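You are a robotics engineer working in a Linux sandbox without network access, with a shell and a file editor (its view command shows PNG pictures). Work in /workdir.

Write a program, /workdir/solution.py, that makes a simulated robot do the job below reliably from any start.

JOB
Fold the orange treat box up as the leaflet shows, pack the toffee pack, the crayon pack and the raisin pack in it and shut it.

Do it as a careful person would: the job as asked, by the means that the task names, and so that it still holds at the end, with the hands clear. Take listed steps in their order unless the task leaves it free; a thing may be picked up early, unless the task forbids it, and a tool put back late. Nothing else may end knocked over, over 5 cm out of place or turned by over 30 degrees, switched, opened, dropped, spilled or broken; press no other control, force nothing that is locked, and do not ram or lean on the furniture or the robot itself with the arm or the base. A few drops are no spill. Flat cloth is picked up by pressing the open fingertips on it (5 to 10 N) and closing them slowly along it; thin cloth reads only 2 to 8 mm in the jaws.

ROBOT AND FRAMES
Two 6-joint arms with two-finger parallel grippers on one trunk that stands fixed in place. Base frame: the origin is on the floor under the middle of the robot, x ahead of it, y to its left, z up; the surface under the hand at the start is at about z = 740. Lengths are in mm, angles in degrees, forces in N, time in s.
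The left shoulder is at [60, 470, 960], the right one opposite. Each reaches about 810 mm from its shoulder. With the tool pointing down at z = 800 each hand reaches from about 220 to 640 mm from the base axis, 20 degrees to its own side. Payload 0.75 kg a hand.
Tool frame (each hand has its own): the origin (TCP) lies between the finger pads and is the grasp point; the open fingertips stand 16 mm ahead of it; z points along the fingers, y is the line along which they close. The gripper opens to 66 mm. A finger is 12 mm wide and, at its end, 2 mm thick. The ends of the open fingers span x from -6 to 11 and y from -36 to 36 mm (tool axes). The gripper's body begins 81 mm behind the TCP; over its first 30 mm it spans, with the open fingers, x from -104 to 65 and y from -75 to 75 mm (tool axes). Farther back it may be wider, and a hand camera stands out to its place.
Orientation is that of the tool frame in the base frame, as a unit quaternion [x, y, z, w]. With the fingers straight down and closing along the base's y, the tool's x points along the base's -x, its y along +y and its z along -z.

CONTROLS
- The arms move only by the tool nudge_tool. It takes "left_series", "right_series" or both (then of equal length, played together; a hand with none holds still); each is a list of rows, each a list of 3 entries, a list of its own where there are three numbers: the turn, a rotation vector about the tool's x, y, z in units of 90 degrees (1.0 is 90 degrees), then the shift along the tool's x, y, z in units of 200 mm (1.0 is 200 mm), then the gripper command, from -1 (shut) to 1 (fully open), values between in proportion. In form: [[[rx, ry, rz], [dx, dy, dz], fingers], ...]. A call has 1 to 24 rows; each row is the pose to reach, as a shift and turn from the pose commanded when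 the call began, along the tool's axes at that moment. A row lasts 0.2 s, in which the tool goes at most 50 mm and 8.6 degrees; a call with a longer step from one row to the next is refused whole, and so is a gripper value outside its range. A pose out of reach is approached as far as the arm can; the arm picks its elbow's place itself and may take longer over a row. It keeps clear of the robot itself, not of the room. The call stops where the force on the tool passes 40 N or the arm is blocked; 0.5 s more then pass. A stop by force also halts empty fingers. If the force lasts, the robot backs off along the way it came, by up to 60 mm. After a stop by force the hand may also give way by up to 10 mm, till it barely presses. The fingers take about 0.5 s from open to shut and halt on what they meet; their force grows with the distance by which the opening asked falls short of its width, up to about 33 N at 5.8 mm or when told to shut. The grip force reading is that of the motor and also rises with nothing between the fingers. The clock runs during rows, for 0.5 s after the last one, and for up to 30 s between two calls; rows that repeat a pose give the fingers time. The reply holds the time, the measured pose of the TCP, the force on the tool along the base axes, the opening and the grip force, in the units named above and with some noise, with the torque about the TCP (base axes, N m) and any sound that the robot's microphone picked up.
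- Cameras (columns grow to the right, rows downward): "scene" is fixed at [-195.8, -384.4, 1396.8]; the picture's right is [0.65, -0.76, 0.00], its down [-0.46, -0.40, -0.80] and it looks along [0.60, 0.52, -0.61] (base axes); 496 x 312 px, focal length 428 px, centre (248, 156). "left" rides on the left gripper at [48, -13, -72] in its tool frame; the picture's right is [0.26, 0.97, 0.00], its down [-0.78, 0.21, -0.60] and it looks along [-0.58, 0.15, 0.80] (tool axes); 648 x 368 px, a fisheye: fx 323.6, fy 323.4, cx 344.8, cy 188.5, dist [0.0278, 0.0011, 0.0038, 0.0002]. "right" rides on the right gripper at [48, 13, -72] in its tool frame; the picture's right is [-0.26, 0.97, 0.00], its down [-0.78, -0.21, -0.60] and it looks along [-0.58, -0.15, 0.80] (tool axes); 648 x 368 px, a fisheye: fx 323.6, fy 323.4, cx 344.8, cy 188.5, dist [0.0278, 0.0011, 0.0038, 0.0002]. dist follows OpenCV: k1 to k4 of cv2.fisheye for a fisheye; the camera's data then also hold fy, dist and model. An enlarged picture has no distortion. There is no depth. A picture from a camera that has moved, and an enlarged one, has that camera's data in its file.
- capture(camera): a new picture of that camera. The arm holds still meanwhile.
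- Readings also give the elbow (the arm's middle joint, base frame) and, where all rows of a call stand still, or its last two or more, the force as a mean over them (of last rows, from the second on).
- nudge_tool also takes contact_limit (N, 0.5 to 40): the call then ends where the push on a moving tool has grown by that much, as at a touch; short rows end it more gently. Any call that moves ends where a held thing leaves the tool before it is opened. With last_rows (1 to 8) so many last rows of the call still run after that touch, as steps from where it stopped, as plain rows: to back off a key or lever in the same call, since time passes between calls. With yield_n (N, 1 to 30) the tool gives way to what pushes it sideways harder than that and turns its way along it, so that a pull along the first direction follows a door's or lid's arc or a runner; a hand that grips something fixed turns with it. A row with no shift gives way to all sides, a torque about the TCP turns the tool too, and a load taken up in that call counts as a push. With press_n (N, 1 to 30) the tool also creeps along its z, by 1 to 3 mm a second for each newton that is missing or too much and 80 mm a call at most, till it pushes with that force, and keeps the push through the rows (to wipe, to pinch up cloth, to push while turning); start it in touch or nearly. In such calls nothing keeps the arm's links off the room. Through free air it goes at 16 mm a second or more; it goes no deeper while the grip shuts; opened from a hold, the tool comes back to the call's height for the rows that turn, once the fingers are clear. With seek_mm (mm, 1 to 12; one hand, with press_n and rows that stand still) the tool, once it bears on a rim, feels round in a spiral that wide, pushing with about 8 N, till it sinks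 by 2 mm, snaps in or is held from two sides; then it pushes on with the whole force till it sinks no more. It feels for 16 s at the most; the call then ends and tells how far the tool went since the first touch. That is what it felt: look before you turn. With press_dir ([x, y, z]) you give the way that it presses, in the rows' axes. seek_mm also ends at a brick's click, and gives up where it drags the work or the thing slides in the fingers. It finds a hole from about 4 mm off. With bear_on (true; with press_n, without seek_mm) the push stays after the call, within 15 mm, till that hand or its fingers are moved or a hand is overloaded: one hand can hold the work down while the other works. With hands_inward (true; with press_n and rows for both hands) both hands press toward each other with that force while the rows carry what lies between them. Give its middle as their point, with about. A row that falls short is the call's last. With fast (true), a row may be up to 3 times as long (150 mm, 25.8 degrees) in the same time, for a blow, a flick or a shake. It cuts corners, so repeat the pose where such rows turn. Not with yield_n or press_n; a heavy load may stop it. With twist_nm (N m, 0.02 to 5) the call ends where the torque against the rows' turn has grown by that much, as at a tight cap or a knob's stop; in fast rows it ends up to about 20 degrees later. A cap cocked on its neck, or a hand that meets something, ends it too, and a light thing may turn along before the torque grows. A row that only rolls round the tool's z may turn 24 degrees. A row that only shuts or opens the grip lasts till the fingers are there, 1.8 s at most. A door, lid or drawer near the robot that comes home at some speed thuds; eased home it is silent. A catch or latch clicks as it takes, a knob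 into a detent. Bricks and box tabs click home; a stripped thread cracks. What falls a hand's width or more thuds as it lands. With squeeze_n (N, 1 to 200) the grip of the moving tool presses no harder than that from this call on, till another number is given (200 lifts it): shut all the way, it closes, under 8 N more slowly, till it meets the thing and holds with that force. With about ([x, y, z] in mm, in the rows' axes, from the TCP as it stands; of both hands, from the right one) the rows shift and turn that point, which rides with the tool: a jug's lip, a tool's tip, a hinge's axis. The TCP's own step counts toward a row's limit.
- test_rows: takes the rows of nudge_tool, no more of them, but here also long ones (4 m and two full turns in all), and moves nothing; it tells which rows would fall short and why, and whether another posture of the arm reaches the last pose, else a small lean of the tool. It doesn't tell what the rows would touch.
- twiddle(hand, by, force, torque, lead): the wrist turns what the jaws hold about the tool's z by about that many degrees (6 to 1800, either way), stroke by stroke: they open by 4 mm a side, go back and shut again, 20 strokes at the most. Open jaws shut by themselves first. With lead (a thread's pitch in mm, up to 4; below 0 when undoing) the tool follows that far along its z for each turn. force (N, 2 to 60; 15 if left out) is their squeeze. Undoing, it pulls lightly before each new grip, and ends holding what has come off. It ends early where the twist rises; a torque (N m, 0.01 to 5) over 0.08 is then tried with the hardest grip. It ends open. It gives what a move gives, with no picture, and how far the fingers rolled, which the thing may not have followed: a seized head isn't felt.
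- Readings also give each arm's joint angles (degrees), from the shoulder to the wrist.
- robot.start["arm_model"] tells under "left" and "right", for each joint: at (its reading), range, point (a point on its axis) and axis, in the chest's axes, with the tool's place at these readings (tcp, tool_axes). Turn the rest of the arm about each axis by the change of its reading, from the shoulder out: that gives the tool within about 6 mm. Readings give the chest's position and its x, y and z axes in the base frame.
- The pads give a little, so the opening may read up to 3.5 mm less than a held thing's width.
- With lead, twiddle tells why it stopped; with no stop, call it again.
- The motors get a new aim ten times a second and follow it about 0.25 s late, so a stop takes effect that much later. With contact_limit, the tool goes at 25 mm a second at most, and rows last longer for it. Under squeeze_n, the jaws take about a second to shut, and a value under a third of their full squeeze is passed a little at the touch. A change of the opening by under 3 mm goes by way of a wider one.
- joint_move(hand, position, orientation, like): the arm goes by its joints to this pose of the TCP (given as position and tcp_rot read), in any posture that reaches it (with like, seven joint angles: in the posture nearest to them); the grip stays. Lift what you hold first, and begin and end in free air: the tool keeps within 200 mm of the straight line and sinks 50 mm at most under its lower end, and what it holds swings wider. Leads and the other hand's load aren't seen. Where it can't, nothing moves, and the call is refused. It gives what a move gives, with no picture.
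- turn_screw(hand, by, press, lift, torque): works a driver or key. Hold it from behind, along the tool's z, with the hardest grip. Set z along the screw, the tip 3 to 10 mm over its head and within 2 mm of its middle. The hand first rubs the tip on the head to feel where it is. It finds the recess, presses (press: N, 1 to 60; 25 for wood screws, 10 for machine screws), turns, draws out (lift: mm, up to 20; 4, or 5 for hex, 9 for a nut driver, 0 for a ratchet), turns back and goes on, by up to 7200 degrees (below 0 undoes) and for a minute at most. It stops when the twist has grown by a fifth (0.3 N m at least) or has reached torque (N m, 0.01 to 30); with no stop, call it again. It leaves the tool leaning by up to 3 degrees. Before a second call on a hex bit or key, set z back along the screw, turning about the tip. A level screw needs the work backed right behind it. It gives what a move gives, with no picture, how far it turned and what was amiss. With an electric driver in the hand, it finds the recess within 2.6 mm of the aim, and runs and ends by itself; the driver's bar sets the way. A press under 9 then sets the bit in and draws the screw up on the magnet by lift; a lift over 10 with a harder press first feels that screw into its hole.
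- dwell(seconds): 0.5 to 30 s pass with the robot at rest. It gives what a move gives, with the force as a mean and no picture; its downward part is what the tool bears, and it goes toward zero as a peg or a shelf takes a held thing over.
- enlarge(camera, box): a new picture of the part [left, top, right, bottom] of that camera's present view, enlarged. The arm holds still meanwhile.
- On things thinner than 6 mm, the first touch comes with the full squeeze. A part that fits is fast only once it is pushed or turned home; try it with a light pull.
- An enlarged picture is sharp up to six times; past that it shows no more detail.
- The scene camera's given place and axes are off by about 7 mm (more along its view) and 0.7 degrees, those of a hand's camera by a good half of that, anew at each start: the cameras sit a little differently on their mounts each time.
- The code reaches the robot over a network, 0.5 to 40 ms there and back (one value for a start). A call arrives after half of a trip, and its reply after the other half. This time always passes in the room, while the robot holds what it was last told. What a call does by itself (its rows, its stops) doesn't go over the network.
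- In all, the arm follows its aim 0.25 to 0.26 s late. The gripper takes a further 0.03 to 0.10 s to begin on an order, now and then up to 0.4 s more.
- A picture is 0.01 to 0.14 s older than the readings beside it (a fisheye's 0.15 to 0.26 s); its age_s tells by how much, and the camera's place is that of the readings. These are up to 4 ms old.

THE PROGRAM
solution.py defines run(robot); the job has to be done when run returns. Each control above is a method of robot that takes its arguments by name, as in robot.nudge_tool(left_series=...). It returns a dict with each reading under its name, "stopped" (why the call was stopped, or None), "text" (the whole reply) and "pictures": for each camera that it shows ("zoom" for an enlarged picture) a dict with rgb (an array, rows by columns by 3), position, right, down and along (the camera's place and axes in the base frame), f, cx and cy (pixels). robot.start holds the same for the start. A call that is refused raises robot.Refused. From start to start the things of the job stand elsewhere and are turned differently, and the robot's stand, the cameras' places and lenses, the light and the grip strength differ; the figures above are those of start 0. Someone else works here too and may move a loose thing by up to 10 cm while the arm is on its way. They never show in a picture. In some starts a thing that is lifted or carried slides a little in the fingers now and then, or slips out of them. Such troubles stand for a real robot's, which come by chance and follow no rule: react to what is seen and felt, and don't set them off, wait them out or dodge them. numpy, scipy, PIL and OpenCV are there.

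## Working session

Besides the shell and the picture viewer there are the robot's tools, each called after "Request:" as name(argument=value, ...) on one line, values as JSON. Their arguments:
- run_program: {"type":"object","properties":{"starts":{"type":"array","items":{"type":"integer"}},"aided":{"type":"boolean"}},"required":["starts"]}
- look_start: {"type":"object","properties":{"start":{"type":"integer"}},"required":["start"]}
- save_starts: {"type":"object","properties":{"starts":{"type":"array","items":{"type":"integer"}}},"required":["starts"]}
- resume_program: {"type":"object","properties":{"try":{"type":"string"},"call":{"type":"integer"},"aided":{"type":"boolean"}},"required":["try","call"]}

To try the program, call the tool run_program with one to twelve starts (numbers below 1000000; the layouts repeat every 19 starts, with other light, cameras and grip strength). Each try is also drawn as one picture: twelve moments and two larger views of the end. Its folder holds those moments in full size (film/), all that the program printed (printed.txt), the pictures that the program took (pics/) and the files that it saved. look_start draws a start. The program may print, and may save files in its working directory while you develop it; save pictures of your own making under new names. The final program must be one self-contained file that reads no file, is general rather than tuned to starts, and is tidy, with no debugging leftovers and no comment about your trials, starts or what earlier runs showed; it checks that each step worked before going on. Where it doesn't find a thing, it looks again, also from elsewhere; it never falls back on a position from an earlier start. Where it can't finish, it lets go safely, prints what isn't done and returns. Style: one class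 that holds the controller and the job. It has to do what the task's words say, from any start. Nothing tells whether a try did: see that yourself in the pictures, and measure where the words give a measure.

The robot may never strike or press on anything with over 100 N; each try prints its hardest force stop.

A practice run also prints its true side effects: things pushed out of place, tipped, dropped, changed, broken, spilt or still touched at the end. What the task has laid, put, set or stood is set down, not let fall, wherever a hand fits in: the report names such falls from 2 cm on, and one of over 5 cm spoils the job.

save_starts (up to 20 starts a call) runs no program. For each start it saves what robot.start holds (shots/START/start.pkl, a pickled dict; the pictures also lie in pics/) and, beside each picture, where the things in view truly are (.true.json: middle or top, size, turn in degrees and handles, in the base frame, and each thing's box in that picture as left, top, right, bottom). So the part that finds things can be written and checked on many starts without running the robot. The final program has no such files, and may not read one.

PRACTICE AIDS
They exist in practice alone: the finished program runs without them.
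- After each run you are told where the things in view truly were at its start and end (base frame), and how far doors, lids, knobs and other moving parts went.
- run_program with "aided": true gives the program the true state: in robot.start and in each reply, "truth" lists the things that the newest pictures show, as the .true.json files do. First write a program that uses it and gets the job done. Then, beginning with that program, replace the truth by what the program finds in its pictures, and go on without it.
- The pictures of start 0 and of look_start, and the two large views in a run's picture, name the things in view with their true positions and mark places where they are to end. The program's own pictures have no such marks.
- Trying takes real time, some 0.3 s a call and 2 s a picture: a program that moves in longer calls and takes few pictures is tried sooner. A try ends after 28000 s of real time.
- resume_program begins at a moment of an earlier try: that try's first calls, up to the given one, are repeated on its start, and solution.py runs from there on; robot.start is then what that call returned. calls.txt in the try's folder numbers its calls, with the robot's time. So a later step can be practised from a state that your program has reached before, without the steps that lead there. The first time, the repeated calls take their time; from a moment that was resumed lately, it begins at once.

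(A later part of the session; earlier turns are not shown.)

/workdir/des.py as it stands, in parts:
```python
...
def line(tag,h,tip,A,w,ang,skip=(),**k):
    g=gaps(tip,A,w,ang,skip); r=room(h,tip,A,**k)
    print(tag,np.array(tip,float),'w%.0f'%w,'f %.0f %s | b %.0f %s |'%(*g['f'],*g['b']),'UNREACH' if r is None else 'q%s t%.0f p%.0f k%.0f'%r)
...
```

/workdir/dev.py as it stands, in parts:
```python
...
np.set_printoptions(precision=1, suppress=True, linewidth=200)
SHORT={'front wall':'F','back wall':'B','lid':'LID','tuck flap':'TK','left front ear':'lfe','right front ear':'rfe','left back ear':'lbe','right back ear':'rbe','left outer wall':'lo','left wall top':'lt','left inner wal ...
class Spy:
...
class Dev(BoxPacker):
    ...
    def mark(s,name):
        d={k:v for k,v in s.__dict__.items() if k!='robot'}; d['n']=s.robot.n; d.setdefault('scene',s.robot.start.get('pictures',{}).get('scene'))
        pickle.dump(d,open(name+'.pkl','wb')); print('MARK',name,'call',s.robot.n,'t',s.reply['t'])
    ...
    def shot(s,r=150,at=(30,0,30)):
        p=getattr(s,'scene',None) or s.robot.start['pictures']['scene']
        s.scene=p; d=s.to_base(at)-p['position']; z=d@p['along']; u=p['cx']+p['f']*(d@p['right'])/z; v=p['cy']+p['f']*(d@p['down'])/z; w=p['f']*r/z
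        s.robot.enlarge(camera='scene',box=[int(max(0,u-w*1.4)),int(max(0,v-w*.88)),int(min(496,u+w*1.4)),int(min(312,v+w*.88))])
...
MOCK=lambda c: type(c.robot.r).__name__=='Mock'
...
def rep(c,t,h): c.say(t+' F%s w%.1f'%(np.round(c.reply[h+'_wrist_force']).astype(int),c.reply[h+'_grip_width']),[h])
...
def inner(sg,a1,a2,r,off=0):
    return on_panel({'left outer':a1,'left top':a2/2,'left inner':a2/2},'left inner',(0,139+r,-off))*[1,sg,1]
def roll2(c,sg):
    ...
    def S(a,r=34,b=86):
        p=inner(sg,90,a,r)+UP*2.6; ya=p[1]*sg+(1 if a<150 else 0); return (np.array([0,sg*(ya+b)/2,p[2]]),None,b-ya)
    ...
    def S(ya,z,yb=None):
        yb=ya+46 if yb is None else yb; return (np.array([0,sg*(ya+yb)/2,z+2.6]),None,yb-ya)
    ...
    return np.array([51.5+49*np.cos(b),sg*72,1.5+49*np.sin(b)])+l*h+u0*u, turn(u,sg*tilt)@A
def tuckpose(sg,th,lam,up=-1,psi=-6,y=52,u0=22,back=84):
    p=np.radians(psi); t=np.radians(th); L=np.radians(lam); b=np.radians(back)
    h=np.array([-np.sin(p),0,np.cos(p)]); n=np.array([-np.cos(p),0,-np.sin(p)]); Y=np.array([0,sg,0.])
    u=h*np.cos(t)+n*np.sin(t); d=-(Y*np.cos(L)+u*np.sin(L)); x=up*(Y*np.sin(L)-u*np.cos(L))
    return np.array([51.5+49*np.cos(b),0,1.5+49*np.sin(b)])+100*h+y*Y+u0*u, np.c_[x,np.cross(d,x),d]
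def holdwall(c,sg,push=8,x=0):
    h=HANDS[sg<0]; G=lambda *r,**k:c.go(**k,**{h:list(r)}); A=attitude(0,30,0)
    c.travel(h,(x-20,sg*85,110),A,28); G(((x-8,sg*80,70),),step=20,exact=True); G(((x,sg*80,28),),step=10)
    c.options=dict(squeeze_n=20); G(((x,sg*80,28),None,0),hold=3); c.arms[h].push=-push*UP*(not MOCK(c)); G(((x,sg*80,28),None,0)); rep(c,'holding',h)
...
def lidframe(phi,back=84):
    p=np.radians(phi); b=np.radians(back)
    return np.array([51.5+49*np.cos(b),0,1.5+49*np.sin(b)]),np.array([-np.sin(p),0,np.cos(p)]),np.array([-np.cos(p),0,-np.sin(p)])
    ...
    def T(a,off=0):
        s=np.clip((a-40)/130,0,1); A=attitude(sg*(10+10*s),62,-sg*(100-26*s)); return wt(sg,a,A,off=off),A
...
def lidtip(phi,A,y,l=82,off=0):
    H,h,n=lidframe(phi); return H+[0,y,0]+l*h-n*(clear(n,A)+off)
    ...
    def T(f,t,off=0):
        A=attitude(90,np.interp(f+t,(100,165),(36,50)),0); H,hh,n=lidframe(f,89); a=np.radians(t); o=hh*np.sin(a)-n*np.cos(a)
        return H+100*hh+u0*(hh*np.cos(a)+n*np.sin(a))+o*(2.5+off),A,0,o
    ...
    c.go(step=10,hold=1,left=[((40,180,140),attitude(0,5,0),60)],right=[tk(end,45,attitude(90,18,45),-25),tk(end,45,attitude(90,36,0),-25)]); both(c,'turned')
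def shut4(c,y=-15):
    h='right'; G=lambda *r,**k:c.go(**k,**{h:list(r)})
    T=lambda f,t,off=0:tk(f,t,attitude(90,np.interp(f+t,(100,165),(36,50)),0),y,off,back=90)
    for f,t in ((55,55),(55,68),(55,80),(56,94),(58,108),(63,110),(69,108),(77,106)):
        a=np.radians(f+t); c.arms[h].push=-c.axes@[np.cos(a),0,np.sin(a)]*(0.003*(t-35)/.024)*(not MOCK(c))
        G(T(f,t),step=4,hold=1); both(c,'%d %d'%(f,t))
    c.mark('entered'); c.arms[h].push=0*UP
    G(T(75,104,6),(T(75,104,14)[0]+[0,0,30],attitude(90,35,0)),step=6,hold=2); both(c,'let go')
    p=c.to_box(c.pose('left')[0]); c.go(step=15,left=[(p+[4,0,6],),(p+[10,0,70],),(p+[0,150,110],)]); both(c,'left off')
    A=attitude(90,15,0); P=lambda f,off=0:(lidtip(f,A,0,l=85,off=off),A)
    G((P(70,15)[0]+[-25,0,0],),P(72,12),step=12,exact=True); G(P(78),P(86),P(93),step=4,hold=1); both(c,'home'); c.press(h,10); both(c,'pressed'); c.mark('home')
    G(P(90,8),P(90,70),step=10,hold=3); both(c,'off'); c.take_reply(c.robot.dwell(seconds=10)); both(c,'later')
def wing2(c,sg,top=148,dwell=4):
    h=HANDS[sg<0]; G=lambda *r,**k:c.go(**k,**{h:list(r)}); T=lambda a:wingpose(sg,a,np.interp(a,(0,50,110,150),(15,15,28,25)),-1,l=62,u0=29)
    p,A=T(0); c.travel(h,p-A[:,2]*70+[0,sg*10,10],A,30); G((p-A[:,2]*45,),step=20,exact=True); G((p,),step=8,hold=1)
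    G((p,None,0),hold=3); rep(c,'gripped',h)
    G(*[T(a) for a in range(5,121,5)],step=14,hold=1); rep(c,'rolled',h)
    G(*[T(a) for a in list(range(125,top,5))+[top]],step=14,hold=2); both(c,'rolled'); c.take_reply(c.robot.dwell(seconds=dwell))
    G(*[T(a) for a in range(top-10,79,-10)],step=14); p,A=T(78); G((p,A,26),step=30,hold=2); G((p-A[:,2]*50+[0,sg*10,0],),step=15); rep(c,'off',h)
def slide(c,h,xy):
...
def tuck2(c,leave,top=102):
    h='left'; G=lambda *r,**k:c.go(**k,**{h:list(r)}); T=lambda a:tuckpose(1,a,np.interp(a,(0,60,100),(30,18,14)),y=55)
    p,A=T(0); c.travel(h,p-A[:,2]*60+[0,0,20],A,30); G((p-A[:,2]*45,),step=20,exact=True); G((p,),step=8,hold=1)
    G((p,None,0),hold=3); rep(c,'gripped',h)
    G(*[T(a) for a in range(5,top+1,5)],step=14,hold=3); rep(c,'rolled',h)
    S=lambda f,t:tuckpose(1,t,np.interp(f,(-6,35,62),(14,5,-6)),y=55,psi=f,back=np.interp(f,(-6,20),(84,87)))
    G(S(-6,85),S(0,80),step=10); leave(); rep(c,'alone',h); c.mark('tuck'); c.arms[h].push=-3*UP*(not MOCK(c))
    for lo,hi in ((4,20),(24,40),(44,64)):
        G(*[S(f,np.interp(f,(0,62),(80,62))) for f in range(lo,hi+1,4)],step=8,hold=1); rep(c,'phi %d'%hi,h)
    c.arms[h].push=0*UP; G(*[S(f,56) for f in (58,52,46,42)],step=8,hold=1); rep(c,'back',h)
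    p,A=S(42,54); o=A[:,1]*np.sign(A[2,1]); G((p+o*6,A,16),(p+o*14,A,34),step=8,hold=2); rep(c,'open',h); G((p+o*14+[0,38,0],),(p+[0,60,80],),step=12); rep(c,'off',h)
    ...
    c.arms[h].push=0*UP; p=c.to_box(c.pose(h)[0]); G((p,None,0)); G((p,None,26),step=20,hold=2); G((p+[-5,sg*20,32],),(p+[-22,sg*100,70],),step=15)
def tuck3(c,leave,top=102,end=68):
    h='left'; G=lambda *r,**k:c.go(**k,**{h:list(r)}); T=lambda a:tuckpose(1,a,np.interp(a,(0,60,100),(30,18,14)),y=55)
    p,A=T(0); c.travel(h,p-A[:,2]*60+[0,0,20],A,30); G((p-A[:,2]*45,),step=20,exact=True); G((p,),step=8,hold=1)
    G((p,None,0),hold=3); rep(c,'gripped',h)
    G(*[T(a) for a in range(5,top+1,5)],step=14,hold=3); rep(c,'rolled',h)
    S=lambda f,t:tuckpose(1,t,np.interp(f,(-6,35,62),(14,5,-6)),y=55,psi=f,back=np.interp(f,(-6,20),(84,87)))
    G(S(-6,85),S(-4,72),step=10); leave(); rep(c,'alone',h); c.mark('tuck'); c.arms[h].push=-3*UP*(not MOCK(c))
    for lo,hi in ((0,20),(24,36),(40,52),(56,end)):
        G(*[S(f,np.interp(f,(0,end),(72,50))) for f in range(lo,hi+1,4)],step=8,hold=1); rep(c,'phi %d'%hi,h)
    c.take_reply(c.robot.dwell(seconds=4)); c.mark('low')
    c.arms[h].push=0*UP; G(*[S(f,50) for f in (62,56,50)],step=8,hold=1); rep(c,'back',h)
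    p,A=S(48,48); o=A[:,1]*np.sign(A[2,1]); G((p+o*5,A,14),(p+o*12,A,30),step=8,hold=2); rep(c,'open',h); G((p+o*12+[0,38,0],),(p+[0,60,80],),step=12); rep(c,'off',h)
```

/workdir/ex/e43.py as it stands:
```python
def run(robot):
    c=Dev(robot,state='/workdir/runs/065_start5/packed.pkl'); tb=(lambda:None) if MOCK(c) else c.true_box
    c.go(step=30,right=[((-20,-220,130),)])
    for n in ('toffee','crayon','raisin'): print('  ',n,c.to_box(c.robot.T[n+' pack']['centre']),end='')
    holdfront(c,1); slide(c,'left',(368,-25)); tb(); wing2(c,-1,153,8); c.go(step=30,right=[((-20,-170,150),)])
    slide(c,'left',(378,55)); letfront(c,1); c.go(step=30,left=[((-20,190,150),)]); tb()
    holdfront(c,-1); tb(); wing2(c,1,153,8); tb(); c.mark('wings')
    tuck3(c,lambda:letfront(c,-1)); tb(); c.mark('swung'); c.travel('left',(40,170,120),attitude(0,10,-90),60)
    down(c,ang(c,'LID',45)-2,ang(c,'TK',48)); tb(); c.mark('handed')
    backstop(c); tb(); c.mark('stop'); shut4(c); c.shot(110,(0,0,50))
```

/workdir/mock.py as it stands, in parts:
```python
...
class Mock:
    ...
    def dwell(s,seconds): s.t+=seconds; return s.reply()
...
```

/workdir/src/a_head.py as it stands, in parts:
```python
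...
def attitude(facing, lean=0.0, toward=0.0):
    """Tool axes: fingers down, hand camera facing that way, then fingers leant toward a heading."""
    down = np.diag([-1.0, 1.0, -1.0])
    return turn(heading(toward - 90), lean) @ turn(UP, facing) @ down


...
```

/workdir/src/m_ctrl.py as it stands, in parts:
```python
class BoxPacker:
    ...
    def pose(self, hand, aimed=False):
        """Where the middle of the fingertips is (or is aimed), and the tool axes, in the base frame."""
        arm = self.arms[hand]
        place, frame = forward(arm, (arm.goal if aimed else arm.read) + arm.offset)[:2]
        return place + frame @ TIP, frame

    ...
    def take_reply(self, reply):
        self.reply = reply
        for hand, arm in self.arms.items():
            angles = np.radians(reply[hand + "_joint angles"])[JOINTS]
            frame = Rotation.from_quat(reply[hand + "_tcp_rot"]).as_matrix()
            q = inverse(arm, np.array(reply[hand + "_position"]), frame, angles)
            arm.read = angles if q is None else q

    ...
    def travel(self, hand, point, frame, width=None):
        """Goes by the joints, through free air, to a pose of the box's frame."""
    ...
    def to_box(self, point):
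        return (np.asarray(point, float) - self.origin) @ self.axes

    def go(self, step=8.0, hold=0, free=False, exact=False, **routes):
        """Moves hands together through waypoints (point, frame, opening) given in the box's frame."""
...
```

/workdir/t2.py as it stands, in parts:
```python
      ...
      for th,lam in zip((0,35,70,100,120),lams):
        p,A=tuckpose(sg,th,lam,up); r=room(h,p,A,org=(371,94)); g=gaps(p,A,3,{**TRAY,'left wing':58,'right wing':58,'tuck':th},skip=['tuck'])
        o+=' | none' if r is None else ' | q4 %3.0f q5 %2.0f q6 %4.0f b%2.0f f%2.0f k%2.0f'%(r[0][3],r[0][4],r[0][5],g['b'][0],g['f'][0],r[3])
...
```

```bash
cd /workdir; cat > /tmp/d1.py <<'EOF'
exec(open('/workdir/des.py').read())
src=open('/workdir/dev.py').read(); i=src.index('def tuckpose'); exec(src[i:src.index('def holdwall')])
base={'front':84,'back':84,'left outer':90,'right outer':90,'left top':85,'right top':85,'left inner':95,'right inner':95,'left wing':88,'right wing':88,'left front ear':90,'right front ear':90,'left back ear':90,'right back ear':90}
for org in ((378,55),(385,80)):
  for lam in (12,4,-4):
    print('org',org,'lam',lam)
    for f,t in ((-6,0),(-6,50),(-6,102),(-4,72),(20,65),(40,57),(62,50)):
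        p,A=tuckpose(1,t,lam,y=55,psi=f); line(' %d %d'%(f,t),'left',p,A,3,dict(base,lid=f+6,tuck=t),skip=('tuck',),org=org)
EOF
python3 /tmp/d1.py; grep MARK runs/069_start5/printed.txt;  head -3 runs/069_start5/printed.txt | cut -c1-200; grep -E "rolled|off" runs/069_start5/printed.txt | cut -c1-220 | sed 's/ [lr][fb]e=89//g'
```

```text
org (378, 55) lam 12
 -6 0 [ 69.  55. 172.] w3 f 13 lid@13 | b 74 lid:rail | q[ 21.  34. 104.  96.  68.  49.] t78 p212 k64
 -6 50 [ 52.  55. 166.] w3 f 8 left wing@13 | b 70 left wing:rail | q[ 23.  31. 115. 113.  66. -14.] t84 p179 k64
 -6 102 [ 45.  55. 147.] w3 f -3 left wing@16 | b 57 left outer:rail | q[ 25.  39. 118. 125.  77. -77.] t68 p172 k59
 -4 72 [ 43.  55. 158.] w3 f 4 left wing@14 | b 64 left wing:cam | q[ 25.  33. 119. 121.  70. -45.] t87 p164 k65
 20 65 [  1.  55. 146.] w3 f 5 left wing@14 | b 59 left outer:rail | q[ 28.  34. 127. 128.  77. -71.] t71 p127 k60
 40 57 [-29.  55. 124.] w3 f 7 left wing@13 | b 54 left outer:rail | q[ 31.  39. 131. 133.  85. -90.] t45 p96 k66
 62 50 [-52.  55.  89.] w3 f 8 left wing@13 | b 54 left outer:cam | q[  33.   49.  130.  134.   94. -111.] t4 p69 k71
org (378, 55) lam 4
 -6 0 [ 69.  55. 172.] w3 f 10 lid@16 | b 71 lid:rail | q[ 20.  38. 104. 104.  75.  42.] t61 p211 k60
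 -6 50 [ 52.  55. 166.] w3 f 6 left wing@16 | b 69 left wing:rail | q[ 22.  37. 111. 109.  75. -13.] t72 p197 k61
 -6 102 [ 45.  55. 147.] w3 f -4 left wing@16 | b 61 left outer:rail | q[ 22.  40. 112. 114.  78. -71.] t70 p194 k54
 -4 72 [ 43.  55. 158.] w3 f 2 left wing@16 | b 65 left wing:cam | q[ 22.  37. 113. 112.  76. -41.] t82 p190 k57
 20 65 [  1.  55. 146.] w3 f 3 left wing@16 | b 62 left outer:rail | q[ 25.  37. 121. 117.  79. -66.] t70 p150 k56
 40 57 [-29.  55. 124.] w3 f 5 left wing@16 | b 58 left outer:rail | q[ 28.  40. 126. 121.  83. -85.] t46 p119 k60
 62 50 [-52.  55.  89.] w3 f 6 left wing@16 | b 55 left outer:cam | q[  30.   47.  127.  123.   88. -107.] t9 p95 k62
org (378, 55) lam -4
 -6 0 [ 69.  55. 172.] w3 f 6 lid@19 | b 68 lid:rail | q[ 21.  42. 104. 110.  82.  37.] t43 p209 k53
 -6 50 [ 52.  55. 166.] w3 f 4 left wing@18 | b 67 left wing:rail | q[ 21.  42. 105. 107.  83. -12.] t59 p207 k53
 -6 102 [ 45.  55. 147.] w3 f -5 left wing@17 | b 63 left outer:rail | q[ 21.  42. 105. 104.  81. -64.] t72 p207 k54
 -4 72 [ 43.  55. 158.] w3 f 0 left wing@18 | b 63 left outer:rail | q[ 21.  42. 106. 105.  82. -37.] t77 p203 k54
 20 65 [  1.  55. 146.] w3 f 2 left wing@18 | b 60 left outer:rail | q[ 23.  39. 115. 108.  82. -61.] t69 p163 k55
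 40 57 [-29.  55. 124.] w3 f 3 left wing@18 | b 58 left outer:rail | q[ 25.  41. 120. 110.  83. -79.] t48 p132 k58
 62 50 [-52.  55.  89.] w3 f 4 left wing@18 | b 57 left outer:cam | q[  27.   45.  123.  113.   84. -101.] t15 p107 k58
org (385, 80) lam 12
 -6 0 [ 69.  55. 172.] w3 f 13 lid@13 | b 74 lid:rail | q[ 17.  34. 104.  94.  71.  49.] t78 p219 k48
 -6 50 [ 52.  55. 166.] w3 f 8 left wing@13 | b 70 left wing:rail | q[ 19.  31. 116. 109.  68. -13.] t84 p186 k48
 -6 102 [ 45.  55. 147.] w3 f -3 left wing@16 | b 57 left outer:rail | q[ 21.  38. 118. 121.  79. -76.] t68 p179 k42
 -4 72 [ 43.  55. 158.] w3 f 4 left wing@14 | b 64 left wing:cam | q[ 20.  33. 119. 117.  72. -44.] t87 p171 k41
 20 65 [  1.  55. 146.] w3 f 5 left wing@14 | b 59 left outer:rail | q[ 23.  34. 128. 124.  79. -70.] t71 p134 k43
 40 57 [-29.  55. 124.] w3 f 7 left wing@13 | b 54 left outer:rail | q[ 26.  39. 132. 128.  86. -90.] t45 p103 k42
 62 50 [-52.  55.  89.] w3 f 8 left wing@13 | b 54 left outer:cam | q[  28.   49.  131.  129.   94. -112.] t4 p76 k48
org (385, 80) lam 4
 -6 0 [ 69.  55. 172.] w3 f 10 lid@16 | b 71 lid:rail | q[ 17.  38. 105. 101.  77.  43.] t61 p218 k37
 -6 50 [ 52.  55. 166.] w3 f 6 left wing@16 | b 69 left wing:rail | q[ 18.  36. 111. 106.  77. -13.] t72 p204 k37
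 -6 102 [ 45.  55. 147.] w3 f -4 left wing@16 | b 61 left outer:rail | q[ 18.  40. 112. 110.  80. -70.] t70 p201 k38
 -4 72 [ 43.  55. 158.] w3 f 2 left wing@16 | b 65 left wing:cam | q[ 18.  37. 113. 109.  78. -40.] t82 p197 k38
 20 65 [  1.  55. 146.] w3 f 3 left wing@16 | b 62 left outer:rail | q[ 21.  36. 122. 113.  81. -65.] t70 p157 k39
 40 57 [-29.  55. 124.] w3 f 5 left wing@16 | b 58 left outer:rail | q[ 23.  39. 127. 116.  84. -85.] t46 p126 k37
 62 50 [-52.  55.  89.] w3 f 6 left wing@16 | b 55 left outer:cam | q[  25.   47.  128.  118.   89. -107.] t9 p102 k39
org (385, 80) lam -4
 -6 0 [ 69.  55. 172.] w3 f 6 lid@19 | b 68 lid:rail | q[ 17.  42. 105. 107.  84.  38.] t43 p216 k38
 -6 50 [ 52.  55. 166.] w3 f 4 left wing@18 | b 67 left wing:rail | q[ 17.  42. 105. 104.  85. -12.] t59 p214 k38
 -6 102 [ 45.  55. 147.] w3 f -5 left wing@17 | b 63 left outer:rail | q[ 17.  42. 105. 101.  83. -64.] t72 p214 k38
 -4 72 [ 43.  55. 158.] w3 f 0 left wing@18 | b 63 left outer:rail | q[ 17.  42. 106. 102.  84. -37.] t77 p210 k38
 20 65 [  1.  55. 146.] w3 f 2 left wing@18 | b 60 left outer:rail | q[ 19.  39. 115. 104.  84. -60.] t69 p170 k39
 40 57 [-29.  55. 124.] w3 f 3 left wing@18 | b 58 left outer:rail | q[ 21.  40. 121. 106.  84. -79.] t48 p139 k35
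 62 50 [-52.  55.  89.] w3 f 4 left wing@18 | b 57 left outer:cam | q[  22.   45.  123.  108.   85. -101.] t15 p114 k39
MARK wings call 295 t 546.8
MARK tuck call 307 t 570.7
MARK low call 312 t 582.0
MARK swung call 315 t 588.1
MARK handed call 323 t 606.4
   toffee [ 5.7 40.9 12. ]   crayon [ 170.5 -147.     8. ]   raisin [  2.1 -49.   12. ]251 holding F[ 2 -5  6] w2.2 L[-55.9  23.5  33.8] e[-0.9  1.5 -0.2] box[1. 3. 3.] 0 t2 F=84 B=84 lfe=89 rfe=89 lo
253 slid F[ 3 -5  4] w2.2 L[-55.1  22.8  33.4] e[-0.1  0.8 -0.6] box[1. 2. 3.] 0 t2 F=84 B=84 lfe=89 rfe=89 lo=89 lt=80 li=99 ro=89 rt=87 ri=92 LID~86
258 gripped F[3 3 0] w1.9 R[ 61.1 -99.8 112.4] e[-2.   1.2  0.6] box[0. 2. 4.] 0 t3 F=83 B=83 lfe=89 rbe=89 lo=89 lt=80 li=99 rt=87
   toffee [ 5.7 40.9 12. ]   crayon [ 170.5 -147.     8. ]   raisin [  2.1 -49.   12. ]251 holding F[ 2 -5  6] w2.2 L[-55.9  23.5  33.8] e[-0.9  1.5 -0.2] box[1. 3. 3.] 0 t2 F=84 B=84 lo=89 lt=80 li=99 ro=8
260 rolled F[-5 -3  0] w1.9 R[ 31.2 -51.9 113.1] e[-6.9  5.6 -1.5] box[1. 4. 3.] 0 t2 F=83 LID=3 lo=89 lt=80 li=99 rt=87 ri=92 rw=119 B~85
261 rolled F[1 0 6][-6 -7 -1] L[-55.5  24.2  33.4] e[ 0.5  4.2 -0.6] R[ 48.1 -44.1 112. ] e[-1.9  2.  -1.3] box[-1.  2.  2.] -2 t1 F=83 B=83 LID=-4 TK=-30 lo=89 lt=80 li=99 rt=87 rw=148
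265 off F[3 4 0] w25.9 R[ 22.5 -91.1 168.3] e[0.2 0.7 5.2] box[1. 3. 4.] -1 t2 F=83 B=83 TK=-14 lo=89 lt=80 li=99 rt=87 ri=92 rw=81 LID~85
290 rolled F[-5  3  0] w2.2 L[ 31.1  54.  111.8] e[-7.  -3.5 -2.7] box[ 3. -4.  3.] 0 t2 F=83 LID=6 TK=-14 lt=80 li=99 ro=89 rt=87 ri=92 lw=119 B~85
291 rolled F[-2  6  1][1 0 2] L[ 49.   47.8 111.3] e[-1.   1.6 -1.9] R[-53.3 -26.3  32.7] e[ 0.1 -7.2 -1.3] box[ 0. -1.  2.] 3 t0 F=83 B=83 LID=-3 TK=-30 lt=80 ro=89 rt=87 ri=92 lw=148
295 off F[ 2 -3  0] w25.9 L[ 22.3  91.8 162.1] e[ 0.  0. -1.] box[ 0. -3.  2.] 1 t1 F=83 B=83 TK=-15 ro=89 rt=87 ri=92 lw=82 rw=81 LID~84
303 rolled F[-4  2  2] w1.9 L[ 41.8  50.7 149.4] e[-3.3 -4.3  1.3] box[ 1. -2.  2.] -3 t0 F=83 B=83 LID=5 TK=93 lt=80 ro=89 rt=87 ri=92 lw=82
315 off F[ 3 -1 -2] w29.8 L[-42.8 112.2 199.3] e[-0.7 -2.8  4.2] box[-14. -10.   1.] -15 t0 F=84 LID=45 TK=47 lt=80 ro=89 rt=93 ri=87 lw=88 rw=88 B~92
```

```bash
cd /workdir; python3 - <<'EOF'
s=open('dev.py').read()
s=s.replace("G(*[T(a) for a in range(top-10,79,-10)],step=14); p,A=T(78); G((p,A,26),step=30,hold=2)","G(*[T(a) for a in range(top-10,99,-10)],step=14); p,A=T(96); G((p,A,26),step=30,hold=2)")
i=s.index('def tuck3'); t=s[i:]
t=t.replace("np.interp(a,(0,60,100),(30,18,14))","np.interp(a,(0,60,100),(26,14,8))").replace("np.interp(f,(-6,35,62),(14,5,-6)),y=55,psi=f,back=np.interp(f,(-6,20),(84,87)))","8,y=55,psi=f,back=84)").replace("end=68","end=60").replace("(62,56,50)","(56,50,44)").replace("S(48,48)","S(42,48)").replace("c.take_reply(c.robot.dwell(seconds=4)); ","")
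open('dev.py','w').write(s[:i]+t)
EOF
sed -i 's/(378,55)/(382,75)/; s/153,8/150,4/g' ex/e43.py; ./b ex/e43.py; python3 mock.py 5 | grep -v '^[0-9]'
```

```text
   toffee [ -31.5 -199.5    9. ]   crayon [ 172.5 -145.     8. ]   raisin [ 150.2 -220.7    9. ]251 holding F[0 0 0] w0.0 L[-55.1  22.3  33.6] e[-0.1  0.3 -0.4] box[35. 56.  1.] 1 t0 
MARK wings call 291 t 94.9
MARK tuck call 301 t 116.7
MARK low call 305 t 122.9
MARK swung call 308 t 128.8
MARK handed call 313 t 143.7
MARK stop call 319 t 151.7
MARK entered call 327 t 161.3Traceback (most recent call last):
  File "/workdir/mock.py", line 50, in <module>
    G['run'](m)
    ~~~~~~~~^^^
  File "/workdir/solution.py", line 954, in run
    backstop(c); tb(); c.mark('stop'); shut4(c); c.shot(110,(0,0,50))
                                       ~~~~~^^^
  File "/workdir/solution.py", line 899, in shut4
    G((P(70,15)[0]+[-25,0,0],),P(72,12),step=12,exact=True); G(P(78),P(86),P(93),step=4,hold=1); both(c,'home'); c.press(h,10); both(c,'pressed'); c.mark('home')
    ~^^^^^^^^^^^^^^^^^^^^^^^^^^^^^^^^^^^^^^^^^^^^^^^^^^^^^^
  File "/workdir/solution.py", line 890, in <lambda>
    h='right'; G=lambda *r,**k:c.go(**k,**{h:list(r)})
                               ~~~~^^^^^^^^^^^^^^^^^^^
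  File "/workdir/solution.py", line 375, in go
    paths[hand] = self.plan(hand, poses, step)
                  ~~~~~~~~~^^^^^^^^^^^^^^^^^^^
  File "/workdir/solution.py", line 309, in plan
    raise GiveUp("the %s hand cannot reach %s" % (hand, np.round(to_tip)))
<run_path>.GiveUp: the right hand cannot reach [362.  75. 830.]
```

```bash
cd /workdir; python3 - <<'EOF'
s=open('dev.py').read()
i=s.index('def shut4'); t=s[i:]
t=t.replace("A=attitude(90,15,0); P=lambda f,off=0:(lidtip(f,A,0,l=85,off=off),A)","A=attitude(90,30,30); P=lambda f,off=0:(lidtip(f,A,0,l=85,off=off),A)",1)
open('dev.py','w').write(s[:i]+t)
EOF
./b ex/e43.py; python3 mock.py 5 | grep -v '^[0-9]'
```

```text
   toffee [ -31.5 -199.5    9. ]   crayon [ 172.5 -145.     8. ]   raisin [ 150.2 -220.7    9. ]251 holding F[0 0 0] w0.0 L[-55.1  22.3  33.6] e[-0.1  0.3 -0.4] box[35. 56.  1.] 1 t0 
MARK wings call 291 t 94.9
MARK tuck call 301 t 116.7
MARK low call 305 t 122.9
MARK swung call 308 t 128.8
MARK handed call 313 t 143.7
MARK stop call 319 t 151.7
MARK entered call 327 t 161.3
MARK home call 333 t 174.7
mock ok t=188 calls=90 pics=1
left [  14.    3.   45.  -41.   17. -106.] [ 57.  60. 140. 118.  90. 113.]
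right [ 33.   8.  40. -58.  17. -57.] [ 79.  57. 119.  81.  99. 116.]
```

Request:
resume_program(try="runs/065_start5", call=242, aided=true)

```text
start 5: the program ran to its end; ended at 644 s after 107 calls; force stops 0; side effects: none; picture: runs/070_start5/film.png
truly, at the start (base frame, mm): orange treat box middle [399.0, 89.0, 741.0], turned -88.0 degrees; toffee pack middle [337.0, -168.0, 749.0], turned -99.0 degrees; orange treat box inside top [403.0, 89.0, 743.0], turned -88.0 degrees; crayon pack middle [540.0, -110.0, 748.0], turned -93.0 degrees; raisin pack middle [519.0, -186.0, 749.0], turned -90.0 degrees; orange treat box back wall middle [475.0, 91.0, 741.0], turned to -0.0 degrees (shut 90.0, open 0.0); orange treat box front wall middle [323.0, 86.0, 741.0], turned to 0.0 degrees (shut 90.0, open 0.0); orange treat box left outer wall middle [395.0, 197.0, 741.0], turned to -0.0 degrees (shut 90.0, open 0.0); orange treat box left back ear middle [470.0, 193.0, 741.0], turned to 0.0 degrees (shut 90.0, open 0.0); orange treat box left front ear middle [321.0, 188.0, 741.0], turned to -0.0 degrees (shut 90.0, open 0.0); orange treat box left wall top middle [394.0, 224.0, 741.0], turned to -0.0 degrees (shut 90.0, open 0.0); orange treat box right outer wall middle [403.0, -19.0, 741.0], turned to -0.0 degrees (shut 90.0, open 0.0); orange treat box left inner wall middle [393.0, 251.0, 741.0], turned to 0.0 degrees (shut 90.0, open 0.0); orange treat box right back ear middle [477.0, -11.0, 741.0], turned to 0.0 degrees (shut 90.0, open 0.0); orange treat box right front ear middle [328.0, -16.0, 741.0], turned to -0.0 degrees (shut 90.0, open 0.0); orange treat box lid middle [549.0, 94.0, 741.0], turned to -0.0 degrees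 (shut 90.0, open 0.0)
truly, at the end (base frame, mm): orange treat box middle [401.0, 61.0, 741.0], turned -82.0 degrees; toffee pack middle [398.0, 105.0, 752.0], turned -83.0 degrees; orange treat box inside top [405.0, 61.0, 743.0], turned -82.0 degrees; crayon pack middle [538.0, -112.0, 748.0], turned -97.0 degrees; raisin pack middle [408.0, 13.0, 752.0], turned -82.0 degrees; orange treat box tuck flap middle [388.0, 58.0, 866.0], turned to 98.1 degrees (shut 90.0, open 0.0); orange treat box lid middle [428.0, 65.0, 835.0], turned to 26.1 degrees (shut 90.0, open 0.0); orange treat box left lid wing middle [401.0, 135.0, 828.0], turned to 84.4 degrees (shut 90.0, open 0.0); orange treat box right lid wing middle [423.0, -11.0, 828.0], turned to 84.2 degrees (shut 90.0, open 0.0); orange treat box front wall middle [347.0, 52.0, 765.0], turned to 83.0 degrees (shut 90.0, open 0.0); orange treat box left wall top middle [389.0, 140.0, 791.0], turned to 80.1 degrees (shut 90.0, open 0.0); orange treat box left front ear middle [357.0, 135.0, 767.0], turned to 89.4 degrees (shut 90.0, open 0.0); orange treat box right wall top middle [413.0, -19.0, 791.0], turned to 86.6 degrees (shut 90.0, open 0.0); orange treat box left inner wall middle [390.0, 136.0, 768.0], turned to 98.9 degrees (shut 90.0, open 0.0); orange treat box left outer wall middle [389.0, 143.0, 766.0], turned to 89.5 degrees (shut 90.0, open 0.0); orange treat box right front ear middle [381.0, -23.0, 767.0], turned to 89.5 degrees (shut 90.0, open 0.0)
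truly, parts that move: orange treat box back wall turns from 90 (shut) to 0 (open) degrees: -0 at the start, -0 to 91.6 on the way, 91.6 at the end; orange treat box front wall turns from 90 (shut) to 0 (open) degrees: 0 at the start, 0 to 83.6 on the way, 83 at the end; orange treat box left outer wall turns from 90 (shut) to 0 (open) degrees: -0 at the start, -0 to 89.5 on the way, 89.5 at the end; orange treat box left back ear turns from 90 (shut) to 0 (open) degrees: 0 at the start, 0 to 0 on the way, 0 at the end; orange treat box left front ear turns from 90 (shut) to 0 (open) degrees: -0 at the start, -0 to 89.4 on the way, 89.4 at the end; orange treat box left wall top turns from 90 (shut) to 0 (open) degrees: -0 at the start, -0 to 80.1 on the way, 80.1 at the end; orange treat box right outer wall turns from 90 (shut) to 0 (open) degrees: -0 at the start, -0 to 89.4 on the way, 89.4 at the end; orange treat box left inner wall turns from 90 (shut) to 0 (open) degrees: 0 at the start, 0 to 99 on the way, 98.9 at the end
2 LID=53 TK=75 rfe=90 rbe=89 lo=90 li=99 rt=87 ri=92 rw=87
333 55 80 F[ 0 -2 18][-5  6  5] L[71.4  0.2  1. ] e[ 0.   0.1 -0.4] R[-35.3 -22.4  92.5] e[13.2 -7.4  0.5] box[ 4. -4.  1.] 2 t0 F=83 B=92 LID=50 TK=101 rfe=90 rbe=89 li=99 rt=87 ri=92 lw=87 rw=87
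334 56 94 F[-1 -1 20][-3  2  1] L[71.8  0.   1. ] e[ 0.5  0.  -0.5] R[ -7.1 -36.2  85.6] e[ 38.  -21.2  -1. ] box[ 4. -7.  1.] 4 t0 F=83 B=92 LID=41 TK=148 rfe=90 rbe=89 ro=89 rt=87 ri=92 lw=86 rw=86
335 58 108 F[ 7 -6 18][-7  1  1] L[73.9  1.1  1.3] e[ 2.5  1.  -0.1] R[  9.7 -40.1  91.2] e[ 51.1 -25.1  10.4] box[ 3. -7.  1.] 5 t0 F=83 B=92 LID=37 TK=170 rfe=90 rbe=89 ro=89 rt=87 ri=92 lw=85 rw=85
336 63 110 F[ 6 -8 18][-10  -2   2] L[74.   1.1  1.3] e[ 2.6  1.1 -0.1] R[ 13.9 -41.   87.1] e[ 57.  -26.   14.7] box[ 3. -7.  1.] 5 t0 F=83 B=92 LID=37 TK=170 rfe=90 rbe=89 li=99 ro=89 rt=87 ri=92 rw=85
337 69 108 F[ 5 -6 18][-5  0  2] L[73.9  1.2  1.2] e[ 2.5  1.2 -0.2] R[ 16.2 -41.7  81. ] e[ 62.1 -26.6  18.5] box[ 3. -7.  1.] 5 t0 F=83 B=92 LID=38 TK=169 rfe=90 rbe=89 ro=89 rt=87 ri=92 lw=85 rw=85
338 77 106 F[ 3 -4 18][-5 -5  1] L[73.6  1.3  1.1] e[ 2.2  1.2 -0.3] R[ 19.6 -42.2  71.1] e[ 67.1 -27.2  22.2] box[ 3. -7.  1.] 5 t0 F=83 B=92 LID=39 TK=169 rfe=90 rbe=89 ro=89 rt=87 ri=92 lw=86 rw=85
MARK entered call 338 t 614.7
339 let go F[ 3 -4 17][ 0  0 -2] L[73.3  1.1  1.1] e[ 2.   1.1 -0.4] R[-61.8 -15.7  82.1] e[ 0.5 -0.7 -0.6] box[ 2. -7.  1.] 5 t0 F=83 B=92 LID=40 TK=98 lfe=89 rbe=89 lo=90 li=99 ri=92 lw=86 rw=85
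340 left off F[ 5 -4  0][ 0  1 -2] L[ 76.5 150.3 114.4] e[ 3.2 -0.8  3.3] R[-61.2 -14.9  84.1] e[1.1 0.1 1.4] box[ 2. -7.  1.] 5 t0 F=83 LID=29 TK=98 lfe=89 rfe=90 lt=80 li=99 rt=87 ri=92 lw=84 rw=84
345 home F[ 2 -2  0][0 1 2] L[ 76.  151.9 114.6] e[2.7 0.8 3.5] R[-27.9   0.9  51.4] e[0.6 0.9 1.9] box[14. -9.  1.] 6 t0 F=83 B=92 LID=26 TK=98 lfe=89 rfe=90 lo=90 lt=80 li=99 rt=87 lw=84
346 pressed F[ 4 -2  0][ 2  2 10] L[ 76.  152.  114.8] e[2.7 0.9 3.7] R[-37.6  -5.3  36.1] e[ -9.7  -6.2 -15.3] box[12. -9.  9.] 6 t8 F=83 LID=26 TK=98 lfe=89 rfe=90 lo=90 lt=80 li=99 rt=87 ri=92 lw=84
MARK home call 346 t 630.6
347 off F[ 3 -2 -1][ 0  1 -1] L[ 76.2 152.3 115.1] e[2.9 1.2 4. ] R[-27.8  -1.9 123.1] e[ 0.6 -1.9 -0.9] box[ 8. -7.  1.] 8 t0 F=83 LID=26 TK=98 lfe=89 rfe=90 lo=90 lt=80 li=99 rt=87 lw=84 rw=84
348 later F[ 1  0 -1][ 0  1 -2] L[ 76.3 152.3 116.7] e[3.  1.1 5.6] R[-27.3  -0.  129.1] e[ 1.1 -0.   5.1] box[ 8. -7.  1.] 8 t0 F=83 LID=26 TK=98 lfe=89 rfe=90 lo=90 lt=80 li=99 rt=87 lw=84 rw=84
```

```bash
cd /workdir; ./sh 44 | sed 's/ l[ti]=[0-9]*//g; s/ r[ti]=[0-9]*//g'
```

```text
257 gripped F[-6 -3  0] w1.9 R[  61.3 -101.1  112.2] e[-1.8 -0.1  0.3] box[0. 2. 4.] 0 t3 F=83 B=84 LID=-3
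259 rolled F[-5 -3 -1] w1.9 R[ 31.3 -52.  114.5] e[-6.8  5.5 -0.1] box[2. 4. 4.] 0 t3 F=83 rw=119 B~86
260 rolled F[ 2 -1  5][-6 -8 -1] L[-55.4  25.9  33.2] e[ 0.6  4.9 -0.8] R[ 46.  -44.9 113.5] e[-2.7  2.   0.1] box[0. 2. 3.] -2 t2 F=83 B=83 LID=-5 TK=-23 rw=145
264 off F[ 2  4 -1] w25.9 R[ 16.5 -77.7 165.1] e[-1.8 -0.9  2.9] box[0. 3. 4.] -2 t2 F=83 B=83 TK=-10 rw=84
267 slid F[ 2 -4  4] w2.2 L[-57.6  24.3  33.1] e[-1.6  3.3 -0.9] box[-1.  1.  2.] -1 t1 F=83 B=83
279 holding F[1 3 2] w2.2 R[-57.2 -25.9  32.5] e[-2.2 -3.9 -1.5] box[-2. -3.  2.] 1 t1 F=83 B=83 rw=84 LID~83
287 gripped F[ 3 -1  1] w1.9 L[ 62.8 100.1 109.3] e[-0.3 -0.9 -2.5] box[ 1. -2.  2.] 0 t1 F=83 B=83 TK=-10
289 rolled F[-2  1  0] w2.2 L[ 32.7  54.1 112.8] e[-5.5 -3.4 -1.8] box[ 6. -4.  4.] 0 t2 F=83 LID=6 TK=-10 lw=119 B~85
290 rolled F[-5  7  0][ 0 -2  2] L[ 48.   49.5 111.8] e[-0.7  2.6 -1.6] R[-51.4 -25.8  32.4] e[ 2.  -7.7 -1.6] box[ 2. -1.  2.] 3 t0 F=83 B=83 TK=-27 lw=145
294 off F[ 3 -3  0] w25.9 L[ 16.4  77.6 162.6] e[-1.9  0.9  0.4] box[ 4. -3.  3.] 1 t1 F=83 B=83 TK=-13 lw=84
MARK wings call 294 t 536.6
302 gripped F[ 4 -4  0] w1.9 L[ 70.5  52.8 173.5] e[ 1.2 -2.2  2. ] box[-0. -1.  3.] 0 t1 F=83 B=83 lw=84
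303 rolled F[-6 -1  3] w1.9 L[ 41.1  48.9 150. ] e[-4.1 -6.1  1.9] box[ 1. -3.  2.] -3 t0 F=83 B=83 LID=4 TK=93 lw=84
307 alone F[1 0 0] w1.9 L[ 39.6  51.1 161.4] e[-3.6 -3.9  3.2] box[ 1. -2.  3.] -2 t1 LID=4 TK=69 lw=84 rw=84 F~82
MARK tuck call 307 t 562.0
308 phi 20 F[2 2 8] w1.9 L[ -0.9  52.4 148.4] e[-1.4 -2.6  2.2] box[-1. -1.  1.] -2 t0 LID=15 TK=69 rfe=90 lw=84 rw=84 F~83
309 phi 36 F[0 1 7] w1.9 L[-28.1  50.5 129.5] e[-4.  -4.5  0.2] box[ 2. -4.  1.] -3 t0 F=83 LID=34 TK=60 rfe=90 lw=84 rw=84
310 phi 52 F[ 1 -2  3] w1.9 L[-46.9  50.8 103.7] e[-3.5 -4.2 -2.4] box[ 5. -4.  1.] -3 t0 F=83 LID=52 TK=51 rfe=90 lw=87 rw=87
311 phi 60 F[-2  2  4] w1.9 L[-51.5  51.5  91.1] e[-0.9 -3.5 -1.6] box[ 7. -3.  1.] -2 t0 F=83 LID=60 TK=48 rfe=90 lw=88 rw=88
MARK low call 311 t 568.4
312 back F[-2 -1  0] w1.9 L[-33.2  52.3 125.7] e[ 1.6 -2.7  5.1] box[ 7. -3.  3.] -2 t1 F=83 LID=39 TK=52 rfe=90 lw=86 rw=85
313 open F[ 2 -2 -3] w29.8 L[-32.6  53.4 140.4] e[-0.4 -1.6  3.8] box[ 8. -3.  1.] -2 t0 LID=29 TK=48 rfe=90 lw=84 rw=84 F~83
314 off F[ 3 -2 -2] w29.8 L[-32.3 113.6 209.4] e[-0.  -1.4  4.8] box[ 8. -3.  1.] -2 t0 F=83 LID=29 TK=48 rfe=90 lw=84 rw=84 B~92
MARK swung call 314 t 574.6
322 down F[-2  0  1][1 1 3] L[ 44.  165.9 121.7] e[ 4.  -4.1  1.7] R[-49.9 -15.6 108.4] e[ 0.4 -0.6  5. ] box[0. 0. 1.] 0 t0 F=83 LID=50 TK=53 rfe=90 lw=87 rw=87
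MARK handed call 322 t 594.2
330 backstop F[ 0 -4 18] w59.5 L[71.4  0.2  1. ] e[ 0.   0.2 -0.4] box[0. 0. 1.] 0 t0 F=83 B=92 LID=51 TK=53 rw=87
MARK stop call 330 t 604.7
331 55 55 F[ 0 -3 19][1 2 3] L[71.4  0.2  1. ] e[ 0.   0.2 -0.5] R[-51.3 -18.8 100.3] e[ 2.4 -3.8 -1.4] box[ 2. -2.  1.] 1 t0 F=83 B=92 LID=54 TK=55 rw=87
332 55 68 F[ 0 -2 19][-2  2  4] L[71.4  0.2  1. ] e[ 0.   0.2 -0.4] R[-44.2 -20.6  95. ] e[ 7.3 -5.6 -1.2] box[ 4. -2.  1.] 2 t0 F=83 B=92 LID=53 TK=75 rfe=90 rw=87
333 55 80 F[ 0 -2 18][-5  6  5] L[71.4  0.2  1. ] e[ 0.   0.1 -0.4] R[-35.3 -22.4  92.5] e[13.2 -7.4  0.5] box[ 4. -4.  1.] 2 t0 F=83 B=92 LID=50 TK=101 rfe=90 lw=87 rw=87
334 56 94 F[-1 -1 20][-3  2  1] L[71.8  0.   1. ] e[ 0.5  0.  -0.5] R[ -7.1 -36.2  85.6] e[ 38.  -21.2  -1. ] box[ 4. -7.  1.] 4 t0 F=83 B=92 LID=41 TK=148 rfe=90 lw=86 rw=86
335 58 108 F[ 7 -6 18][-7  1  1] L[73.9  1.1  1.3] e[ 2.5  1.  -0.1] R[  9.7 -40.1  91.2] e[ 51.1 -25.1  10.4] box[ 3. -7.  1.] 5 t0 F=83 B=92 LID=37 TK=170 rfe=90 lw=85 rw=85
336 63 110 F[ 6 -8 18][-10  -2   2] L[74.   1.1  1.3] e[ 2.6  1.1 -0.1] R[ 13.9 -41.   87.1] e[ 57.  -26.   14.7] box[ 3. -7.  1.] 5 t0 F=83 B=92 LID=37 TK=170 rfe=90 rw=85
337 69 108 F[ 5 -6 18][-5  0  2] L[73.9  1.2  1.2] e[ 2.5  1.2 -0.2] R[ 16.2 -41.7  81. ] e[ 62.1 -26.6  18.5] box[ 3. -7.  1.] 5 t0 F=83 B=92 LID=38 TK=169 rfe=90 lw=85 rw=85
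338 77 106 F[ 3 -4 18][-5 -5  1] L[73.6  1.3  1.1] e[ 2.2  1.2 -0.3] R[ 19.6 -42.2  71.1] e[ 67.1 -27.2  22.2] box[ 3. -7.  1.] 5 t0 F=83 B=92 LID=39 TK=169 rfe=90 lw=86 rw=85
MARK entered call 338 t 614.7
339 let go F[ 3 -4 17][ 0  0 -2] L[73.3  1.1  1.1] e[ 2.   1.1 -0.4] R[-61.8 -15.7  82.1] e[ 0.5 -0.7 -0.6] box[ 2. -7.  1.] 5 t0 F=83 B=92 LID=40 TK=98 lw=86 rw=85
340 left off F[ 5 -4  0][ 0  1 -2] L[ 76.5 150.3 114.4] e[ 3.2 -0.8  3.3] R[-61.2 -14.9  84.1] e[1.1 0.1 1.4] box[ 2. -7.  1.] 5 t0 F=83 LID=29 TK=98 rfe=90 lw=84 rw=84
345 home F[ 2 -2  0][0 1 2] L[ 76.  151.9 114.6] e[2.7 0.8 3.5] R[-27.9   0.9  51.4] e[0.6 0.9 1.9] box[14. -9.  1.] 6 t0 F=83 B=92 LID=26 TK=98 rfe=90 lw=84
346 pressed F[ 4 -2  0][ 2  2 10] L[ 76.  152.  114.8] e[2.7 0.9 3.7] R[-37.6  -5.3  36.1] e[ -9.7  -6.2 -15.3] box[12. -9.  9.] 6 t8 F=83 LID=26 TK=98 rfe=90 lw=84
MARK home call 346 t 630.6
347 off F[ 3 -2 -1][ 0  1 -1] L[ 76.2 152.3 115.1] e[2.9 1.2 4. ] R[-27.8  -1.9 123.1] e[ 0.6 -1.9 -0.9] box[ 8. -7.  1.] 8 t0 F=83 LID=26 TK=98 rfe=90 lw=84 rw=84
348 later F[ 1  0 -1][ 0  1 -2] L[ 76.3 152.3 116.7] e[3.  1.1 5.6] R[-27.3  -0.  129.1] e[ 1.1 -0.   5.1] box[ 8. -7.  1.] 8 t0 F=83 LID=26 TK=98 rfe=90 lw=84 rw=84
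```

```bash
cd /workdir; cat > ex/e44.py <<'EOF'
def run(robot):
    c=Dev(robot,state='/workdir/runs/070_start5/home.pkl'); tb=(lambda:None) if MOCK(c) else c.true_box
    p=c.to_box(c.pose('right')[0]); c.go(step=10,right=[(p+[-10,0,30],),((-60,-20,90),),((-80,-160,130),)]); tb()
    h='left'; G=lambda *r,**k:c.go(**k,**{h:list(r)}); A=attitude(-90,10,-90)
    def P(f,dz=0,w=18):
        H,hh,n=lidframe(f,90); return H+100*hh+[0,10,-7+dz],A,w
    c.travel(h,P(28,40)[0]+[0,60,0],A,18); G(P(28,25),step=15,exact=True); G(P(28),step=5,hold=1); rep(c,'on',h)
    for f in (40,52,62,70,78):
        G(P(f-5),P(f),step=5,hold=1); rep(c,'phi %d'%f,h)
    c.mark('in'); H,hh,n=lidframe(78,90)
    G((P(78)[0]+[-12,0,4],A,56),step=5,hold=2); rep(c,'open',h)
    G(((-55,10,58),A,56),((-55,10,50),A,56),step=4,hold=2); rep(c,'home',h); G(((-55,10,44),A,56),step=4,hold=3); rep(c,'pressed',h); c.mark('home')
    c.shot(110,(0,0,50)); G(((-55,10,60),),((-55,10,130),),step=6,hold=3); rep(c,'off',h); c.take_reply(c.robot.dwell(seconds=10)); rep(c,'later',h); c.shot(110,(0,0,50))
EOF
./b ex/e44.py; python3 mock.py 5 | grep -v '^[0-9]'
```

```text
MARK in call 358 t 22.0
MARK home call 361 t 26.9
mock ok t=41 calls=16 pics=2
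left [ 35.  22.  74.  -5.  45. -50.] [55. 34. 93.  2. 68. 25.]
right [ 64.  13.  69. -33.  32.  -3.] [ 69.  49. 114. -25.  43.   3.]
```

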